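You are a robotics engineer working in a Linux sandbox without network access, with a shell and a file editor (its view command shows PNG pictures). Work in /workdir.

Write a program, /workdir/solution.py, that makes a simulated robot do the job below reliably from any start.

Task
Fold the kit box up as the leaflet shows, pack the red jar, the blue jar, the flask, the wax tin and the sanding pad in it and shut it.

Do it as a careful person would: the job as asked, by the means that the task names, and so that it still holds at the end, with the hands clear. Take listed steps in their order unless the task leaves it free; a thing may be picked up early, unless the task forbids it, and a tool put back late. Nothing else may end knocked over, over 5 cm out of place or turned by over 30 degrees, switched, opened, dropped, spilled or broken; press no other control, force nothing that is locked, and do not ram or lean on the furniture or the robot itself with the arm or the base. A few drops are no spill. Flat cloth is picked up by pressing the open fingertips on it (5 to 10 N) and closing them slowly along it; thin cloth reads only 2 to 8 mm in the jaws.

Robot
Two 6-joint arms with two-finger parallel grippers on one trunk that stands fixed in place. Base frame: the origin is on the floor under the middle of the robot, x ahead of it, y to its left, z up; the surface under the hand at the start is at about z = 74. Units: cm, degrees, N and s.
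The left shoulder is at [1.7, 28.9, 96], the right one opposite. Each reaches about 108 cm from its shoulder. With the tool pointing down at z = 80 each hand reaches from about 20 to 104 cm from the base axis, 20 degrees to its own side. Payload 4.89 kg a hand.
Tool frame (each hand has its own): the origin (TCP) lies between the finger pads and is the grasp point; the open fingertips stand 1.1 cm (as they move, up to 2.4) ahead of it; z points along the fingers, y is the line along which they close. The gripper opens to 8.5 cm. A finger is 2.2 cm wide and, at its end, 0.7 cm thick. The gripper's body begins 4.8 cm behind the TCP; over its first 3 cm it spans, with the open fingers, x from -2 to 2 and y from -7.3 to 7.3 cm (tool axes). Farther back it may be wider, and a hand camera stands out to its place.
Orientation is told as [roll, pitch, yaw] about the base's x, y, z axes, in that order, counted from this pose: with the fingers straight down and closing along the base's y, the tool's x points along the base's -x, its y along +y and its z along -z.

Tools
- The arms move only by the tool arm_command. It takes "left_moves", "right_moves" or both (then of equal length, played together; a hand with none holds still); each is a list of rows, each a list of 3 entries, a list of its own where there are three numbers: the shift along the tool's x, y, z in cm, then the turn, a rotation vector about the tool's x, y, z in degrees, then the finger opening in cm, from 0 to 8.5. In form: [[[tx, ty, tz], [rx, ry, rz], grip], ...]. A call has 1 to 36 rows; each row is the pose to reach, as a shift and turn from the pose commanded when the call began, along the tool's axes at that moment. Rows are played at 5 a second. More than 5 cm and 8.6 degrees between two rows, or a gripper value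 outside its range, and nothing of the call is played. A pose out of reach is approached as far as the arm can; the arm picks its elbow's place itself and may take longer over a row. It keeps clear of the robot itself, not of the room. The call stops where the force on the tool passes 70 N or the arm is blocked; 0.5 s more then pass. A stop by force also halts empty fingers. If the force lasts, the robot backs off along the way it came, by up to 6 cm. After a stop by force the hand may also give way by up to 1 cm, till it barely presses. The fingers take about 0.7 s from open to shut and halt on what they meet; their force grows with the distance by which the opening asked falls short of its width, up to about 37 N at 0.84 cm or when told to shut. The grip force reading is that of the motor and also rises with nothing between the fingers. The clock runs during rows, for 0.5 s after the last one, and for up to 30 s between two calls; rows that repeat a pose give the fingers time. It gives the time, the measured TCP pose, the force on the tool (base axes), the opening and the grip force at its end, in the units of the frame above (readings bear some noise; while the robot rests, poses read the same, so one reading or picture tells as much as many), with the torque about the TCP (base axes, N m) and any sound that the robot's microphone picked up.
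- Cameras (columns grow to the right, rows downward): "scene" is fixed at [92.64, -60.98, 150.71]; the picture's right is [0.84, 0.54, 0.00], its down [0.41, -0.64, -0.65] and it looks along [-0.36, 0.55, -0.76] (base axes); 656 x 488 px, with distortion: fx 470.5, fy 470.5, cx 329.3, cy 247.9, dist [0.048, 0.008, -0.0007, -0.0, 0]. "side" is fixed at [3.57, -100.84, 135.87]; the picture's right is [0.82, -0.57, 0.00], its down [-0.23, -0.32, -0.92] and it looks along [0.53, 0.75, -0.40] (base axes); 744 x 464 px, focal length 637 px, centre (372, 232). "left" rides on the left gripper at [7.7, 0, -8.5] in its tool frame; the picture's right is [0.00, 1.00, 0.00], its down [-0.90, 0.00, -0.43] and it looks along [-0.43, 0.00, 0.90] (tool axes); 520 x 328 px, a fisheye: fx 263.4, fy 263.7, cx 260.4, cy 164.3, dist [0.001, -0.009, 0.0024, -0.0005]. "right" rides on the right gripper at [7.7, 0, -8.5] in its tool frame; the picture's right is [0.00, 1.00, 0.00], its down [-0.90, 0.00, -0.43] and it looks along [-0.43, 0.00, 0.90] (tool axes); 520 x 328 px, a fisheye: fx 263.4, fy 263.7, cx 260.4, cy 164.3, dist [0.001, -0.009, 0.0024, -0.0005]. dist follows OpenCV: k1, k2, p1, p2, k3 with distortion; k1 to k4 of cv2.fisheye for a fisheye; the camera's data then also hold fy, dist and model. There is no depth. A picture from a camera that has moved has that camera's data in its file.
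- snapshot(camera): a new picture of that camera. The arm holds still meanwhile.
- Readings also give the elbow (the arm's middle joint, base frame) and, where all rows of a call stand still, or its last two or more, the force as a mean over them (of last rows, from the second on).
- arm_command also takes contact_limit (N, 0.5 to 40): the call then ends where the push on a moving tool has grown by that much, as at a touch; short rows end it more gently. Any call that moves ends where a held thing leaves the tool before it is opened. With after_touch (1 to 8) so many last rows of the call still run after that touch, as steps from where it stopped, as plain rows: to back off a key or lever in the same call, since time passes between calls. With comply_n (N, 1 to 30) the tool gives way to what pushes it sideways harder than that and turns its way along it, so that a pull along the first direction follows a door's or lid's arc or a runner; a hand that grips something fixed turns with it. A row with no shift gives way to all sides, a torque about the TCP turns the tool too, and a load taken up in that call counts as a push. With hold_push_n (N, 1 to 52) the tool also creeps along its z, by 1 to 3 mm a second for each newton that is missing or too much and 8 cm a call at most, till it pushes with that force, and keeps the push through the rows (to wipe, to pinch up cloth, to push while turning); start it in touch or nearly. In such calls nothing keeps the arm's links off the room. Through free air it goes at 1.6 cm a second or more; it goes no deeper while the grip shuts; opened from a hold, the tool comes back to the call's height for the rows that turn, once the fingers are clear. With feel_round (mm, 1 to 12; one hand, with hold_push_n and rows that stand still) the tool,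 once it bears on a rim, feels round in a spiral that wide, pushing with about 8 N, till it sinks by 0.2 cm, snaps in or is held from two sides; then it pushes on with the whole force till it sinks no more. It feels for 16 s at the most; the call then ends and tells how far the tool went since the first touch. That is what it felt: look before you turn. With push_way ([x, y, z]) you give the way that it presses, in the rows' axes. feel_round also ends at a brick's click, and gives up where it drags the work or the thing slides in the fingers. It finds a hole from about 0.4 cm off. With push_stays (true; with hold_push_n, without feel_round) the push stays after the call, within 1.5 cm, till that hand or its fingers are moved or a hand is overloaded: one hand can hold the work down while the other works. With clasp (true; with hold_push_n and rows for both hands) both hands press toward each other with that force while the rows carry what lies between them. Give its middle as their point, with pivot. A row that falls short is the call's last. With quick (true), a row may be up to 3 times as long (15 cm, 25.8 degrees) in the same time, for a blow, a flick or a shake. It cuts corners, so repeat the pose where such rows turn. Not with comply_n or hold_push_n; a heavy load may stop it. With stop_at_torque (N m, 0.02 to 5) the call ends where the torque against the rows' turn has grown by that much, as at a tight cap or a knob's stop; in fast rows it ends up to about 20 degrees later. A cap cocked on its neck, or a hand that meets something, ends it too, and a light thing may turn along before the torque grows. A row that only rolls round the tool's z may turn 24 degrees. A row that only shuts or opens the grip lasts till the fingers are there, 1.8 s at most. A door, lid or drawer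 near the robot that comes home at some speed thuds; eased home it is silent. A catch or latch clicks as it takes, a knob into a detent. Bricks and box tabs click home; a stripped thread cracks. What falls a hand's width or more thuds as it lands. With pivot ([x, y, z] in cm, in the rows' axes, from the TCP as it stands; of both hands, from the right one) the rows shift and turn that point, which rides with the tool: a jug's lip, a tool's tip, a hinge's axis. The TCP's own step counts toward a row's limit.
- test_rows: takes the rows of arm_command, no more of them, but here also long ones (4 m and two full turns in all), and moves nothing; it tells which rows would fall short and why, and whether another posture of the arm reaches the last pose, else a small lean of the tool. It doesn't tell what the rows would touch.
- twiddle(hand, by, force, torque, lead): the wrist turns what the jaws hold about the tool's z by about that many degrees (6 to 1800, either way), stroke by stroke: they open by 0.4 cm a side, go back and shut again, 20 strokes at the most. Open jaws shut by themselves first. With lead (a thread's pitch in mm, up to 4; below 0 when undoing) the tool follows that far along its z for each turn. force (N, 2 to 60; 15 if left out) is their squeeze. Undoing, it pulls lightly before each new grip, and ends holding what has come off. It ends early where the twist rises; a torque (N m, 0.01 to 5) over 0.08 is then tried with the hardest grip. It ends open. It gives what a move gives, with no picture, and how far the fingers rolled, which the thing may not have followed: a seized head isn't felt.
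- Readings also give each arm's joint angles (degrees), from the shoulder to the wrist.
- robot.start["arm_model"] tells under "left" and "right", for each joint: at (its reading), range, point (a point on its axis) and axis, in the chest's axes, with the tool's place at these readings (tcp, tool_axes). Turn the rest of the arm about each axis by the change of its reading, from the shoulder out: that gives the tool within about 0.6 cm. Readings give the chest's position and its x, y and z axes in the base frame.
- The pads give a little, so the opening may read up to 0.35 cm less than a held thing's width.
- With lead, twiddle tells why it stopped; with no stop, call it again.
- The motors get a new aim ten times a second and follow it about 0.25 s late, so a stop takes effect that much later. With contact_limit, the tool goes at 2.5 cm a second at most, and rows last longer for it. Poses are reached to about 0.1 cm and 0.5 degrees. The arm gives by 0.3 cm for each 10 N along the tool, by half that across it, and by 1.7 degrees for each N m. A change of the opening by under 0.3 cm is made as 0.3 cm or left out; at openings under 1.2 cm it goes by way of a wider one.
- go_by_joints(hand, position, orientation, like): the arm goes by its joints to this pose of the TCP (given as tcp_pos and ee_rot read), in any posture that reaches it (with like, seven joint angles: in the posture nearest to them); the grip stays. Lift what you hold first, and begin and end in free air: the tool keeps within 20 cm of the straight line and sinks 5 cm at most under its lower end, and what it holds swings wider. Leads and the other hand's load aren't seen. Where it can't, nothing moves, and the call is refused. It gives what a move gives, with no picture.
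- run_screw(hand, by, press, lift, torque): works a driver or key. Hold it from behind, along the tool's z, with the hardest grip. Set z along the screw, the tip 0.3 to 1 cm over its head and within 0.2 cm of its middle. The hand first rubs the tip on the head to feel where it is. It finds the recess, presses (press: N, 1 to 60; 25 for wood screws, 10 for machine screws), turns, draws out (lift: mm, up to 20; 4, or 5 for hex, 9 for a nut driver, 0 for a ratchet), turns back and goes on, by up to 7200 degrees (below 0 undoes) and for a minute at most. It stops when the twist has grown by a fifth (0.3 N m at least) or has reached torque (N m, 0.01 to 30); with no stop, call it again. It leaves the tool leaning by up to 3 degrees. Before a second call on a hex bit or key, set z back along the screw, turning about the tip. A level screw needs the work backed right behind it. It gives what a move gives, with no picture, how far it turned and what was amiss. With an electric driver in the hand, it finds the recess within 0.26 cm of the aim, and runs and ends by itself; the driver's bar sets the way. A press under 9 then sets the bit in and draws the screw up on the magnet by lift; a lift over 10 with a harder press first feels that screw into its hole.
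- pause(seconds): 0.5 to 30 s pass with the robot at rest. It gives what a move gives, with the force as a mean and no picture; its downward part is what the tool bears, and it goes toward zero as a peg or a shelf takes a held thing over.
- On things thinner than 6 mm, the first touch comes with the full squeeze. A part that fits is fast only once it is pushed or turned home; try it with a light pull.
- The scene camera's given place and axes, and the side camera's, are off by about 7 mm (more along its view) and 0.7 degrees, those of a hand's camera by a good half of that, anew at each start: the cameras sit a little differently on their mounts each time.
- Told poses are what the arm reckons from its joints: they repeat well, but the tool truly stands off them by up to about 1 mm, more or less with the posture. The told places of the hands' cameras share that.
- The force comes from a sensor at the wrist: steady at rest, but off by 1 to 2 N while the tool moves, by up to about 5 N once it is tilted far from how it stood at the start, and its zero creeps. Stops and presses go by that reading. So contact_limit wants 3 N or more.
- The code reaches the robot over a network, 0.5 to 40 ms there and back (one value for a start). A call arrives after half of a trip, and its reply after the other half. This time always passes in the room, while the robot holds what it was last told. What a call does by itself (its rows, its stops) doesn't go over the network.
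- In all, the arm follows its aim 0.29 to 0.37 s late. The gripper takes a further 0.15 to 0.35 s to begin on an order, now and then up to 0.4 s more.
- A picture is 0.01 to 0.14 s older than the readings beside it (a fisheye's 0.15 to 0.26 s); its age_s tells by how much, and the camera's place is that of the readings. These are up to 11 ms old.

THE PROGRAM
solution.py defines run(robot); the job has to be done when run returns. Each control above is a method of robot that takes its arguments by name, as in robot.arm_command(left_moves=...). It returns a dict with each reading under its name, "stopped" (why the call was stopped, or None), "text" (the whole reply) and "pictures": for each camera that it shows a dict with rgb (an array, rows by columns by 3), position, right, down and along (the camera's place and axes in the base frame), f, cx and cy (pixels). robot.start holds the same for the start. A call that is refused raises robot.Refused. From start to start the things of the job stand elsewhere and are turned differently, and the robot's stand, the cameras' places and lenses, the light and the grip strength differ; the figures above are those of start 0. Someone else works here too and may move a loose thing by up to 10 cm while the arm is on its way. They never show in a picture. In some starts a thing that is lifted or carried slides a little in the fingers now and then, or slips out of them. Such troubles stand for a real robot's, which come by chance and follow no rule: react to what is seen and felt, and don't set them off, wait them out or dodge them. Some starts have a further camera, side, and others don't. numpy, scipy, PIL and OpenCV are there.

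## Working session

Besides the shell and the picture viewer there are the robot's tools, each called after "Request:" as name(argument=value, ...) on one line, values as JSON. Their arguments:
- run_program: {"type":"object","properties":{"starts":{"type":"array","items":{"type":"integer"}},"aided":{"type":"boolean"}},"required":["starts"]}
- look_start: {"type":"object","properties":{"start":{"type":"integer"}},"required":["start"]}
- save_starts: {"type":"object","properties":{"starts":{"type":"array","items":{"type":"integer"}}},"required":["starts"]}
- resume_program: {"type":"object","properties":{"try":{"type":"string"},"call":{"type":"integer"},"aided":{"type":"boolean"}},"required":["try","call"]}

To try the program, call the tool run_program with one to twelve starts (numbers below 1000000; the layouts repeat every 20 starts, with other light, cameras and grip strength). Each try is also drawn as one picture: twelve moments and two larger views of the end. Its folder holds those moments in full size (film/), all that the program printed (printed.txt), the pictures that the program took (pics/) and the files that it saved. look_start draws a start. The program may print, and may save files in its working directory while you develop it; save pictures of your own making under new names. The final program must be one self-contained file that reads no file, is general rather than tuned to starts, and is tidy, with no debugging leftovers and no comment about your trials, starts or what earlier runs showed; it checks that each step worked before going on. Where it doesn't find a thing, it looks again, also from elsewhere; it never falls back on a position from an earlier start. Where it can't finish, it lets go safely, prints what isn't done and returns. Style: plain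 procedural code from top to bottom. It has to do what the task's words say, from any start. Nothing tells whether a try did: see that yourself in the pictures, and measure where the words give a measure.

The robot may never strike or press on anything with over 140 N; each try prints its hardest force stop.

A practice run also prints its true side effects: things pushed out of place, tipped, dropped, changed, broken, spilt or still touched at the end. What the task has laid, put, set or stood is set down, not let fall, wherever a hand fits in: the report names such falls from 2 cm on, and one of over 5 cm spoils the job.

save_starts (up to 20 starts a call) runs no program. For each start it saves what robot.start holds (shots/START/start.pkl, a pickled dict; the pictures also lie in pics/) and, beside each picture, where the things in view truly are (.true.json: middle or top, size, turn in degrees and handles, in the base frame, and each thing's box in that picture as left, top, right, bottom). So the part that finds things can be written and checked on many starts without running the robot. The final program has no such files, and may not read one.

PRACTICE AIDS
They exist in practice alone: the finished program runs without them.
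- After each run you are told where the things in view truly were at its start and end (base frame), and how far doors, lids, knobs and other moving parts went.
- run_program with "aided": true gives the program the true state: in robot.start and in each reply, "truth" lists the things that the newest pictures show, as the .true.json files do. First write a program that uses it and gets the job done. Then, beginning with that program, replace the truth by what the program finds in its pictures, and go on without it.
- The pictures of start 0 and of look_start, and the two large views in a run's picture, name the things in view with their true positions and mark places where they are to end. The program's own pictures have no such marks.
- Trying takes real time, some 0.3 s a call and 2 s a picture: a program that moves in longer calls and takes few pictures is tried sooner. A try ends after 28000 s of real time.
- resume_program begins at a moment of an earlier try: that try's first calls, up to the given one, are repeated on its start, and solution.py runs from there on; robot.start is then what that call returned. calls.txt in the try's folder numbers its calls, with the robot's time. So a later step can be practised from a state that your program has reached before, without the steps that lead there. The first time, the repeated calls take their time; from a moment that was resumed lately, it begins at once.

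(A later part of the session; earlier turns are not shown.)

Request:
resume_program(try="040_start29", call=227, aided=true)

```text
start 29: the program ran to its end; ended at 1099 s after 354 calls; force stops 0; side effects: none; picture: runs/046_start29/film.png
truly, at the start (base frame, cm): kit box middle [68.3, -9.6, 74.1], turned -9.0 degrees; red jar middle [79.5, -46.0, 75.5], turned 32.0 degrees; kit box inside top [68.3, -9.4, 74.3], turned -9.0 degrees; blue jar middle [99.4, -22.0, 75.5], turned 107.0 degrees; flask middle [83.9, -30.4, 75.1], turned 32.0 degrees; wax tin middle [64.2, 33.4, 75.0], turned -56.0 degrees; sanding pad middle [85.9, 29.1, 75.1], turned -84.0 degrees; kit box left lid wing middle [60.4, 13.6, 74.1], turned to 0.0 degrees (shut 90.0, open 0.0); kit box lid middle [71.6, 11.5, 74.1], turned to 0.0 degrees (shut 90.0, open 0.0); kit box left back ear middle [57.7, 3.0, 74.1], turned to 0.0 degrees (shut 90.0, open 0.0); kit box lid flap middle [73.1, 21.3, 74.1], turned to 0.0 degrees (shut 90.0, open 0.0); kit box back wall middle [70.0, 1.2, 74.1], turned to -0.0 degrees (shut 90.0, open 0.0); kit box inner wall middle [65.7, -26.4, 74.1], turned to -0.0 degrees (shut 90.0, open 0.0); kit box wall top middle [66.1, -23.4, 74.1], turned to -0.0 degrees (shut 90.0, open 0.0); kit box right lid wing middle [82.8, 10.1, 74.1], turned to 0.0 degrees (shut 90.0, open 0.0); kit box front wall middle [66.6, -20.4, 74.1], turned to -0.0 degrees (shut 90.0, open 0.0)
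truly, at the end (base frame, cm): kit box middle [71.4, 4.6, 74.1], turned -8.0 degrees; red jar middle [69.3, 1.0, 75.8], turned 104.0 degrees; kit box inside top [71.4, 4.8, 74.3], turned -8.0 degrees; blue jar middle [76.8, 7.6, 75.8], turned 120.0 degrees; flask middle [75.5, 1.8, 75.4], turned -52.0 degrees; wax tin middle [65.6, 5.2, 75.3], turned -135.0 degrees; sanding pad middle [71.0, 9.5, 75.4], turned -11.0 degrees; kit box wall top middle [70.3, -3.1, 79.6], turned to 93.2 degrees (shut 90.0, open 0.0); kit box back wall middle [72.5, 12.8, 76.9], turned to 87.9 degrees (shut 90.0, open 0.0); kit box front wall middle [70.2, -3.5, 76.9], turned to 89.5 degrees (shut 90.0, open 0.0); kit box inner wall middle [70.3, -2.7, 76.9], turned to 86.1 degrees (shut 90.0, open 0.0); kit box lid flap middle [70.4, -2.3, 76.7], turned to 85.2 degrees (shut 90.0, open 0.0); kit box right back ear middle [79.1, 11.5, 76.9], turned to 89.5 degrees (shut 90.0, open 0.0); kit box right front ear middle [76.9, -4.0, 76.9], turned to 89.6 degrees (shut 90.0, open 0.0); kit box lid middle [71.5, 5.3, 79.3], turned to 94.6 degrees (shut 90.0, open 0.0); kit box left back ear middle [65.8, 13.3, 76.8], turned to 89.5 degrees (shut 90.0, open 0.0)
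truly, parts that move: kit box left lid wing turns from 90 (shut) to 0 (open) degrees: 0 at the start, 0 to 167.1 on the way, 95.4 at the end; kit box lid turns from 90 (shut) to 0 (open) degrees: 0 at the start, -0.1 to 94.6 on the way, 94.6 at the end; kit box left back ear turns from 90 (shut) to 0 (open) degrees: 0 at the start, -67.2 to 151.6 on the way, 89.5 at the end; kit box lid flap turns from 90 (shut) to 0 (open) degrees: 0 at the start, -11.5 to 109.6 on the way, 85.2 at the end; kit box back wall turns from 90 (shut) to 0 (open) degrees: -0 at the start, -0 to 90.5 on the way, 87.9 at the end; kit box inner wall turns from 90 (shut) to 0 (open) degrees: -0 at the start, -0 to 109.4 on the way, 86.1 at the end; kit box wall top turns from 90 (shut) to 0 (open) degrees: -0 at the start, -0 to 98.6 on the way, 93.2 at the end; kit box right lid wing turns from 90 (shut) to 0 (open) degrees: 0 at the start, 0 to 165.7 on the way, 95.6 at the end
Trying to shut the box: the lid does not stay shut.
Trying to shut the box: the lid does not stay shut.
Trying to shut the box: the lid does not stay shut.
Trying to shut the box: the lid does not stay shut.
t1098 carry_out TROUBLE could not shut the box ['[ 0.32 14.2  23.91] F[-0.1  0.1  0.1]', '[  0.2  -13.7   24.04] F[-0.1 
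Giving up: could not shut the box. Still to do: shut the box.
```

```bash
cd /workdir; cut -c1-130 runs/046_start29/log.txt | sed 's/^ *//; s/tilt 0 //' | awk '!(/look/ && $0==p){print} {p=$0}' > /tmp/l.txt; grep -n "look\|!!\|heard\|STOP\|TROUBLE" /tmp/l.txt | head -12; n=$(grep -n "carry_out fold" /tmp/l.txt | cut -d: -f1); sed -n "$((n-11)),${n}p" /tmp/l.txt; echo ...; tail -34 /tmp/l.txt | head -30 | grep -v "^\."
```

```text
3:t441 look1 err [ 0.05 -0.04 -0.31] 
13:t454 look2 err [-0.03 -0.02 -0.47] 
24:t477 look3 err [-0.09 -0.05 -0.51] lid:19/-0
33:t503 look4 err [-0.1  -0.07 -0.44] back:29/29 lid:15/-0
39:t509 look5 err [ 0.1   0.02 -0.28] 
48:t525 look6 err [-0.28 -2.51 -0.25] back:35/33
67:t556 look7 err [-0.31 -2.53 -0.28] nw:97/96
87:t586 look8 err [-0.29 -2.49 -0.14] fw:97/96
107:t609 look9 err [-0.29 -2.57 -0.1 ] flap:57/58
118:t631 look10 err [-0.    0.01 -0.11] back:32/32
122:t634 look11 err [-0.04  0.04 -0.16] 
141:t667 look13 err [-0.04  0.08 -0.2 ] 
t611 l [-0.  32.4  7.4] F[ 0.  1. -2.] tilt 45 back=33 flap=58 lid=12
t614 l [-0.  29.8  1.6] F[ 0.  1. -2.] tilt 45 back=33 flap=58 lid=12
t616 tilt 45 back=33 flap=65 lid=12
t618 l [ 0.  29.8  1.6] F[-1.  0.  1.] r [ 0.1 16.5 18.8] F[ 0. -1. -0.] tilt 46 back=33 flap=65 lid=12
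t618 right short [ 0.13  0.17 -1.47]
t621 r [  0.4 -14.   24. ] F[ 1. -0. -0.] tilt 46 back=33 flap=65 lid=12
t627 l [ 0.  23.1 16. ] F[-0. -0.  1.] back=32 flap=57 lid=16
t629 l [ 0.  21.7 21.2] F[-1. -1.  0.] back=32 flap=58 lid=16
t630 l [ 0.5 24.  24. ] F[ 0.  0. -0.] r [  0.6 -14.   24. ] F[ 1.  0. -0.] back=32 flap=58 lid=16
t631 back=32 flap=58 lid=16
t631 look10 err [-0.    0.01 -0.11] back:32/32
t631 carry_out fold the edges of the lid box [71.4  5.2 -8. ] back=32 fbe=86 ffe=90 fs=90 fw=96 flap=58 front=90 inner=86 l
...
t1041 back=88 flap=85 lid=95
t1041 look36 err [ 0.21 -0.04  0.18] back:87/88 lid:88/95
t1046 r [ -3.  -11.7  14.1] F[ 1. -2.  1.] back=88 flap=85 lid=95
t1046 r [-3.1 -8.7  9.1] F[-0. -2.  1.] back=88 flap=85 lid=95
t1049 r [-3.1 -8.7  5.1] F[ 0. -2.  2.] back=88 flap=85 lid=95
t1051 r [-3.1 -8.7  4.2] F[ 0. -4. 16.] back=88 flap=85 lid=95
t1053 l [-0.  13.9 20.1] F[ 1.  1. -3.] back=88 flap=85 lid=95
t1056 l [-0.  11.  10.3] F[ 0.  1. -3.] back=88 flap=85 lid=95
t1058 l [-0.   6.9  7.3] F[ 1.  1. -3.] back=88 flap=85 lid=95
t1060 l [-0.   5.9  5.9] F[ 2.  3. -2.] back=88 flap=85 lid=95
t1062 r [ -3.1 -12.6   6. ] F[ 0. -2.  1.] back=88 flap=85 lid=95
t1066 r [ -0. -15.  20.] F[ 0. -1. -0.] back=88 flap=85 lid=95
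t1067 back=88 flap=85 lid=95
t1067 look37 err [-0.07  0.1  -0.09] lid:93/95
t1070 r [ -0.  -11.1   9.5] F[ 0. -1. -1.] back=88 flap=85 lid=95
t1073 r [-0.  -7.7  6.3] F[ 0. -1. -0.] back=88 flap=85 lid=95
t1075 r [ 0.  -7.7  5.8] F[-2. -2. 10.] back=88 flap=85 lid=95
t1077 l [0.3 5.6 5.6] F[ 0.  1. -2.] back=88 flap=85 lid=95
t1078 l [0.2 5.5 5.4] F[ 1.  2. -3.] back=88 flap=85 lid=95
t1079 l [0.2 5.4 5.2] F[ 1.  1. -2.] back=88 flap=85 lid=95
t1080 l [0.3 5.4 4.9] F[ 1.  1. -2.] back=88 flap=85 lid=95
t1082 r [ -0.1 -12.8  10.3] F[ 0. -1. -1.] back=88 flap=85 lid=95
t1084 l [0.2 5.  4.3] F[1. 1. 0.] back=88 flap=85 lid=95
t1088 back=88 flap=85 lid=95
t1090 l [ 0.3  8.  12.3] F[ 0.  1. -2.] back=88 flap=85 lid=95
t1094 back=88 flap=85 lid=95
t1097 l [ 0.5 14.  24. ] F[-0. -0. -0.] r [  0.5 -13.9  24. ] F[ 0. -1. -1.] back=88 flap=85 lid=95
t1098 back=88 flap=85 lid=95
```

```bash
cd /workdir; grep "look[23]" /tmp/l.txt | tail -19; cat t/common.py
```

```text
t454 look2 err [-0.03 -0.02 -0.47] 
t477 look3 err [-0.09 -0.05 -0.51] lid:19/-0
t787 look21 err [-0.1  -0.08 -0.12] 
t823 look23 err [-0.08 -0.09 -0.06] 
t828 look24 err [-0.06  0.04 -0.19] 
t856 look25 err [-0.14  0.05 -0.25] lid:57/60
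t887 look26 err [ 0.19 -0.06 -0.07] back:88/89 lid:86/94
t893 look27 err [ 0.09 -0.1  -0.28] back:87/89 lid:104/94
t898 look28 err [ 0.18 -0.02  0.06] back:88/89 lid:88/94
t925 look29 err [-0.09  0.04 -0.09] lid:92/94
t958 look30 err [ 0.19 -0.08  0.03] back:87/88 lid:86/94
t965 look31 err [ 0.07 -0.12 -0.22] back:86/88 lid:105/94
t971 look32 err [ 0.17 -0.06  0.13] back:87/88 lid:88/94
t999 look33 err [-0.06  0.03 -0.14] lid:93/94
t1030 look34 err [ 0.2  -0.08 -0.03] back:87/88 lid:86/95
t1036 look35 err [ 0.13 -0.1  -0.13] back:87/88 lid:105/95
t1041 look36 err [ 0.21 -0.04  0.18] back:87/88 lid:88/95
t1067 look37 err [-0.07  0.1  -0.09] lid:93/95
t1098 look38 err [ 0.17 -0.03  0.13] back:87/88 lid:86/95
import pickle, glob, sys, time, numpy as np, cv2
np.set_printoptions(precision=2, suppress=True, linewidth=200)
for f in sorted(glob.glob('/workdir/src/*.py')): exec(compile(open(f).read(), f, 'exec'))
def fresh():
    S.clear(); S.update(flip=np.ones(3), mount={h: np.zeros(6) for h in HANDS}, wood={}, white={}, fold=dict.fromkeys(HINGES, 0.0), held={}, clicks=0, items={}, packed=set())
def load36(s):
    out = {}
    for n in ('survey1_left', 'survey1_right', 'survey2_left', 'survey2_right', 'item_red_jar', 'item_blue_jar', 'item_flask', 'item_wax_tin', 'item_sanding_pad'):
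        p, t = pickle.load(open(f'/workdir/runs/036_start{s}/{n}.pkl', 'rb'))
        out[n] = develop(dict(p, camera='right' if any(k in n for k in ('right', 'jar', 'flask')) else 'left'))
    truth = {x['name']: x for x in pickle.load(open(f'/workdir/runs/036_start{s}/survey2_scene.pkl', 'rb'))[1]}
    return out, truth
def loadlook(run, n):
    d = pickle.load(open(f'/workdir/runs/{run}/look{n:03d}.pkl', 'rb'))
    S.clear(); S.update(d['S'])
    d['P'] = [develop(dict(p)) for p in d['pictures']]
    return d
def draw(p, folds=None, box=None, scale=2, crop=True):
    frames = panel_frames(S['box'] if box is None else box, folds or S['fold'])
    im = cv2.resize(p['rgb'][..., ::-1], None, fx=scale, fy=scale, interpolation=cv2.INTER_CUBIC)
    _, px, nm = visible_edges(p, frames, EDGES)
    for q in px: cv2.circle(im, tuple(np.int32((q + 0.5) * scale)), 1, (0, 0, 255), -1)
    return im
```

```bash
cd /workdir; ls; wc -l src/*.py; cat t/common.py
```

```text
__pycache__
build.sh
dev
log.txt
mk.sh
pics
runs
shots
solution.py
src
src_040
start0
t
  256 src/1_motion.py
  274 src/2_box_sight.py
  222 src/3_bench.py
  372 src/4_handling.py
  432 src/5_fold.py
  220 src/6_main.py
 1776 total
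import pickle, glob, sys, time, numpy as np, cv2
np.set_printoptions(precision=2, suppress=True, linewidth=200)
for f in sorted(glob.glob('/workdir/src/*.py')): exec(compile(open(f).read(), f, 'exec'))
def fresh():
    S.clear(); S.update(flip=np.ones(3), mount={h: np.zeros(6) for h in HANDS}, wood={}, white={}, fold=dict.fromkeys(HINGES, 0.0), held={}, clicks=0, items={}, packed=set())
def load36(s):
    out = {}
    for n in ('survey1_left', 'survey1_right', 'survey2_left', 'survey2_right', 'item_red_jar', 'item_blue_jar', 'item_flask', 'item_wax_tin', 'item_sanding_pad'):
        p, t = pickle.load(open(f'/workdir/runs/036_start{s}/{n}.pkl', 'rb'))
        out[n] = develop(dict(p, camera='right' if any(k in n for k in ('right', 'jar', 'flask')) else 'left'))
    truth = {x['name']: x for x in pickle.load(open(f'/workdir/runs/036_start{s}/survey2_scene.pkl', 'rb'))[1]}
    return out, truth
def loadlook(run, n):
    d = pickle.load(open(f'/workdir/runs/{run}/look{n:03d}.pkl', 'rb'))
    S.clear(); S.update(d['S'])
    d['P'] = [develop(dict(p)) for p in d['pictures']]
    return d
def draw(p, folds=None, box=None, scale=2, crop=True):
    frames = panel_frames(S['box'] if box is None else box, folds or S['fold'])
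    im = cv2.resize(p['rgb'][..., ::-1], None, fx=scale, fy=scale, interpolation=cv2.INTER_CUBIC)
    _, px, nm = visible_edges(p, frames, EDGES)
    for q in px: cv2.circle(im, tuple(np.int32((q + 0.5) * scale)), 1, (0, 0, 255), -1)
    return im
```

```bash
cd /workdir; cat src/6_main.py; cat build.sh
```

```text
# ---------------------------------------------------------------- packing

def room_in_tray(points, low, high):
    """How far flat points of the box frame lie inside these bounds."""
    return np.minimum(points - low, high - points).min(-1)


def in_tray(name):
    """A thing's pose in the box frame."""
    pose = S['things'][name]
    return np.r_[seen_from(pose[None, :2], S['box'])[0], pose[2] - S['box'][2]]


def is_packed(name):
    """Whether a thing lies on the base, clear of where the wings and the flap come down."""
    return room_in_tray(placed(footprint(name), in_tray(name)), [-8.85, -6.85], [8.85, 7.7]).min() > 0


def packing_place(name):
    """The place nearest to the planned one that leaves room round the thing and round the fingers."""
    planned, half = np.array(THINGS[name][5], float), THINGS[name][1] / 2
    fine = np.meshgrid(np.arange(-1, 1.1, 0.125), np.arange(-1, 1.1, 0.125), np.arange(-12, 13, 4))
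    coarse = np.meshgrid(np.arange(-7, 7.1, 0.4), np.arange(-4.6, 5.5, 0.4), np.arange(-90, 90, 10))
    places = np.vstack([planned + np.reshape(fine, (3, -1)).T, np.reshape(coarse, (3, -1)).T])
    rim = placed(footprint(name), places)
    fingers = placed(np.array([(x, side * (half + y)) for x in (-1.1, 0, 1.1) for y in (0.4, 1.5) for side in (-1, 1)]), places)
    knuckle = half + np.interp(THINGS[name][4], [0.6, 1.1], [3.2, 2.8])
    knuckles = placed(np.array([(x, side * knuckle) for x in (-1.4, 1.4) for side in (-1, 1)]), places)
    past_walls = np.maximum(room_in_tray(knuckles, [-9.5, -7.3], [9.5, 7.65]), room_in_tray(knuckles, [-3.65, 0], [3.65, 11.3]))
    room = np.minimum(room_in_tray(rim, [-8.75, -6.6], [8.75, 7.4]).min(1), past_walls.min(1))
    cost = 0.15 * np.linalg.norm(places[:, :2] - planned[:2], axis=1) + 0.004 * np.abs(wrap(places[:, 2] - planned[2], 180))
    for other in THINGS:
        if other != name and over_tray(S['things'][other]):
            room = np.minimum(room, beyond_thing(other, in_tray(other), np.hstack([rim, fingers])).min(1))
        elif other != name:
            cost += 0.5 * np.maximum(0, 0.3 - beyond_thing(other, THINGS[other][5], rim).min(1))
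    best = places[np.argmin(cost + 4 * np.maximum(0, 0.35 - room))]
    return np.r_[in_room([*best[:2], 0])[:2], best[2] + S['box'][2]]


def look_into_box(hand):
    """Measures the box and the things in it; one that the walls hide is taken to lie where it was set down."""
    inside = {name: in_tray(name) for name in THINGS if over_tray(S['things'][name])}
    travel(hand, at_box([4, 0, 18], posture(0), OPEN))
    pictures = photograph(hand)
    measure(pictures, ())
    for name, pose in inside.items():
        expected = np.r_[placed(pose[None, :2], S['box'])[0], pose[2] + S['box'][2]]
        if not spot(name, pictures) or np.linalg.norm(S['things'][name][:2] - expected[:2]) < 0.7:
            S['things'][name] = expected


def pack(name):
    """A thing that had to be taken with a leaning hand is first put down in the open."""
    for _ in range(5):
        hand = pick(name)
        done = not S['held'][hand]['lean'] and set_down(hand, packing_place(name), 2 * HALF, 7.5, 1.3)
        if hand in S['held']:
            put_aside(hand, S['box'])
        look_into_box(hand)
        if done and is_packed(name):
            return
    raise Trouble(f'the {name} does not go into the box')


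def pack_all():
    for name in [*THINGS, *THINGS]:
        if not is_packed(name):
            pack(name)
    if not all(is_packed(name) for name in THINGS):
        raise Trouble('the things do not all lie in the box')


# ---------------------------------------------------------------- shutting

def lid_point(wall, lid, along):
    """A point on the outside of the lid."""
    slope = wall + lid
    bend = np.array([0, 8.16 + 5.49 * cos(wall), HALF + 5.49 * sin(wall)])
    return bend + along * np.array([0, cos(slope), sin(slope)]) + HALF * np.array([0, sin(slope), -cos(slope)])


def behind_lid(wall, lid, along):
    """The open hand leaning far back, with its upper finger bearing on the outside of the lid."""
    axes = posture(0, 50, Y)
    return at_box(lid_point(wall, lid, along) + axes[:, 1] * (3.5 + 0.7 * (wall + lid < 130)), axes, 7.0)


def cupping(lid, along, low, clear=0.0):
    """The open hand over the box's rear corner: one finger on the lid, the other behind the back wall."""
    upper, lower_one = lid_point(90, lid, along), np.array([0, 8.31 + clear, low])
    axes = posture(0, np.degrees(np.arctan2(upper[2] - lower_one[2], lower_one[1] - upper[1])), Y)
    return at_box((upper + lower_one) / 2, axes, np.linalg.norm(lower_one - upper))


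def shoehorn(y, z):
    """The shut fingers with their flat side toward the flap."""
    return at_box([0, y - 1.1, z], posture(90, 10, -Y))


def bring_lid_over():
    """With the front wall held down, the lid is pushed up and over till its wings have entered the box."""
    axes = posture(0, 60, -Y)
    rim = at_box(np.array([-3, -7.95, 6.4]) - 1.5 * axes[:, 1], axes, 3.0)
    move({FRONT_HAND: shifted(rim, box_way([0, -3, 9]))})
    lower(FRONT_HAND, rim, 4)
    press(FRONT_HAND, 18)
    wall, lid = S['fold']['back wall'], S['fold']['lid']
    start = behind_lid(wall - 12, min(lid, 10), 18)
    move({LID_HAND: [shifted(start, Z * (TABLE + 24 - start[0][2])), start]})
    path = [behind_lid(angle, 0, np.interp(angle, [50, 70, 90], [13, 12, 8])) for angle in np.linspace(wall - 7, 90, 7)]
    move({LID_HAND: path}, cm=2)
    move({LID_HAND: [behind_lid(90, angle, along) for angle, along in ((10, 7), (20, 6.3), (30, 6), (40, 5.6))]}, cm=1)
    move({LID_HAND: [cupping(angle, 5.4, 3.6, clear) for angle, clear in ((50, 0.4), (57, 0.1), (62, 0))]}, cm=0.7)
    let_off(FRONT_HAND, [0, -4, 2.5])
    S['fold'].update({'back wall': 90, 'lid': 57})


def shut_lid():
    bring_lid_over()
    first = S['box']
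    closing = [cupping(angle, 5.8, 3.4) for angle in (68, 73, 78, 83)]
    last = [cupping(angle, 6.5, 3.2) for angle in (88, 93)]
    move({FRONT_HAND: [at_box([0, -16, 12], posture(0, 30, -Y)), at_box([0, -15, 20], posture(90, 30, -Y))]})
    measure(photograph(FRONT_HAND), ['lid'])
    if np.linalg.norm(S['box'][:2] - first[:2]) > 2.5 or S['fold']['lid'] < 45:
        raise Trouble('the lid did not come over')
    move({FRONT_HAND: [shoehorn(-14, 10), shoehorn(-9.9, 9.5)]})
    move({FRONT_HAND: [shoehorn(y, z) for y, z in ((-8.9, 9.1), (-7.9, 8.2), (-7.1, 7.2), (-6.6, 6.3))]}, cm=0.5)
    press(FRONT_HAND, 10)
    for pose in closing:
        move({LID_HAND: pose}, cm=0.7)
        if np.linalg.norm(force(LID_HAND)) > 28:
            raise Trouble('the lid jams')
    let_off(FRONT_HAND, [0, -5, 5])
    move({LID_HAND: last}, cm=0.7)
    rest(3)
    move({LID_HAND: shifted(S[LID_HAND], box_way([0, 3, 8]))}, cm=1)
    S['fold'].update({'back wall': 88, 'lid': 92, 'flap': 87})
    rest(3)
    look({LID_HAND: 14, FRONT_HAND: -14}, 'back wall', 'lid')
    if S['fold']['back wall'] + S['fold']['lid'] < 175:
        raise Trouble('the lid does not stay shut')


# ---------------------------------------------------------------- the job

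def let_go():
    """Sets down whatever is held and draws both hands back."""
    for hand in HANDS:
        try:
            if hand in S['held']:
                put_aside(hand, S['box'])
        except Trouble:
            if hand in S['held']:
                move({hand: shifted(S[hand], Z * (TABLE - tip_of(hand)[2]))}, cm=0.5, contact_limit=5)
                open_and_rise(hand, S['held'][hand]['name'], 1.8)
        try:
            if tip_of(hand)[2] < TABLE + 22:
                if 0.1 < reading(hand, 'finger_gap') < 2:
                    move({hand: [with_gap(S[hand], 3.5)] * 3})
                move({hand: shifted(S[hand], -7 * S[hand][1][:, 2])}, cm=1.5)
                lift(hand, 24)
        except Trouble:
            lift(hand, 24)


def look_afresh(names):
    """Finds the box and the things again from high up."""
    for number in (0, 1, 3):
        pictures = survey_view(number)
        try:
            measure(pictures, names)
            break
        except Trouble:
            if not any(map(is_loose, HINGES)) and find_blank(pictures):
                break
    for name in THINGS:
        spot(name, pictures)


def carry_out(what, step, stations, names):
    """Does one step; after a mishap it lets go, looks at everything again and has another try."""
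    for attempt in range(4):
        try:
            if attempt:
                look_afresh(names)
            if step in (raise_sides, build_front, raise_back, fold_lid_edges):
                make_room()
            if stations:
                look(dict(zip(HANDS, stations)), *(names if attempt else ()))
            return step()
        except Trouble as trouble:
            print(f'Trying to {what}: {trouble}.')
            let_go()
    raise Trouble(f'could not {what}')


def run(robot):
    S.update(robot=robot, reply=robot.start, flip=np.ones(3), mount={hand: np.zeros(6) for hand in HANDS}, wood={},
             fold=dict.fromkeys(HINGES, 0.0), held={}, things={}, vacant=[], clicks=0, locked={})
    S['lies on'] = 'base'
    take_poses()
    sides, front_ears, back_ears, wings = ([end + part for end in END.values()] for part in ('side', 'front ear', 'back ear', 'wing'))
    steps = [('raise the sides', raise_sides, (22, -12), sides + back_ears),
             ('build the front wall', build_front, (14, -18), ['front wall'] + front_ears),
             ('raise the back wall', raise_back, (28, -2), ['lid', 'back wall']),
             ('fold the edges of the lid', fold_lid_edges, (28, -2), ['back wall', *wings, 'flap']),
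             ('pack the box', pack_all, (24, -14), ['back wall']),
             ('shut the box', shut_lid, (24, -14), ['back wall', 'lid'])]
    try:
        survey()
        while steps:
            carry_out(*steps[0])
            steps.pop(0)
        for hand in HANDS:
            stand_by(hand)
        print('The box is folded, packed and shut.')
    except Trouble as trouble:
        print(f'Giving up: {trouble}. Still to do: ' + ', '.join(step[0] for step in steps) + '.')
#!/bin/bash
# ./build.sh            -> clean solution.py (trace lines dropped)
# ./build.sh 'OVERRIDE=1;VERBOSE=0' [state.pkl]  -> with the debug overlay (full log in log.txt); with a state file: for resume_program
cd /workdir
if [ -n "$1" ]; then
  cat src/*.py > solution.py
  printf "\n\nOVERRIDE=0; VERBOSE=0; STOP_AT=''; INHAND=0; RESUME=None\n$1\n" >> solution.py
  if [ -n "$2" ]; then python3 - "$2" >> solution.py <<'P'
import sys,base64,zlib,os,re
f=sys.argv[1]; w=os.path.basename(f).split('_'); t=float(w[-1][:-4])
what={'sides':'raise the sides','lid':'fold','box':w[1],'wall':'build' if w[1]=='build' else 'raise the back'}[w[2]]
print(f"RESUME=[{what!r},{base64.b64encode(zlib.compress(open(f,'rb').read()))!r}]")
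for l in open(os.path.dirname(f)+'/calls.txt'):
    m=re.search(r'([\d.]+) s',l)
    if m and abs(float(m.group(1))-t)<0.7: sys.stderr.write(l[:100]+'\n')
P
  fi
  cat dev/overlay.py >> solution.py
else
  cat src/*.py | grep -v '^ *trace(' > solution.py
fi
python3 -m py_compile solution.py
```

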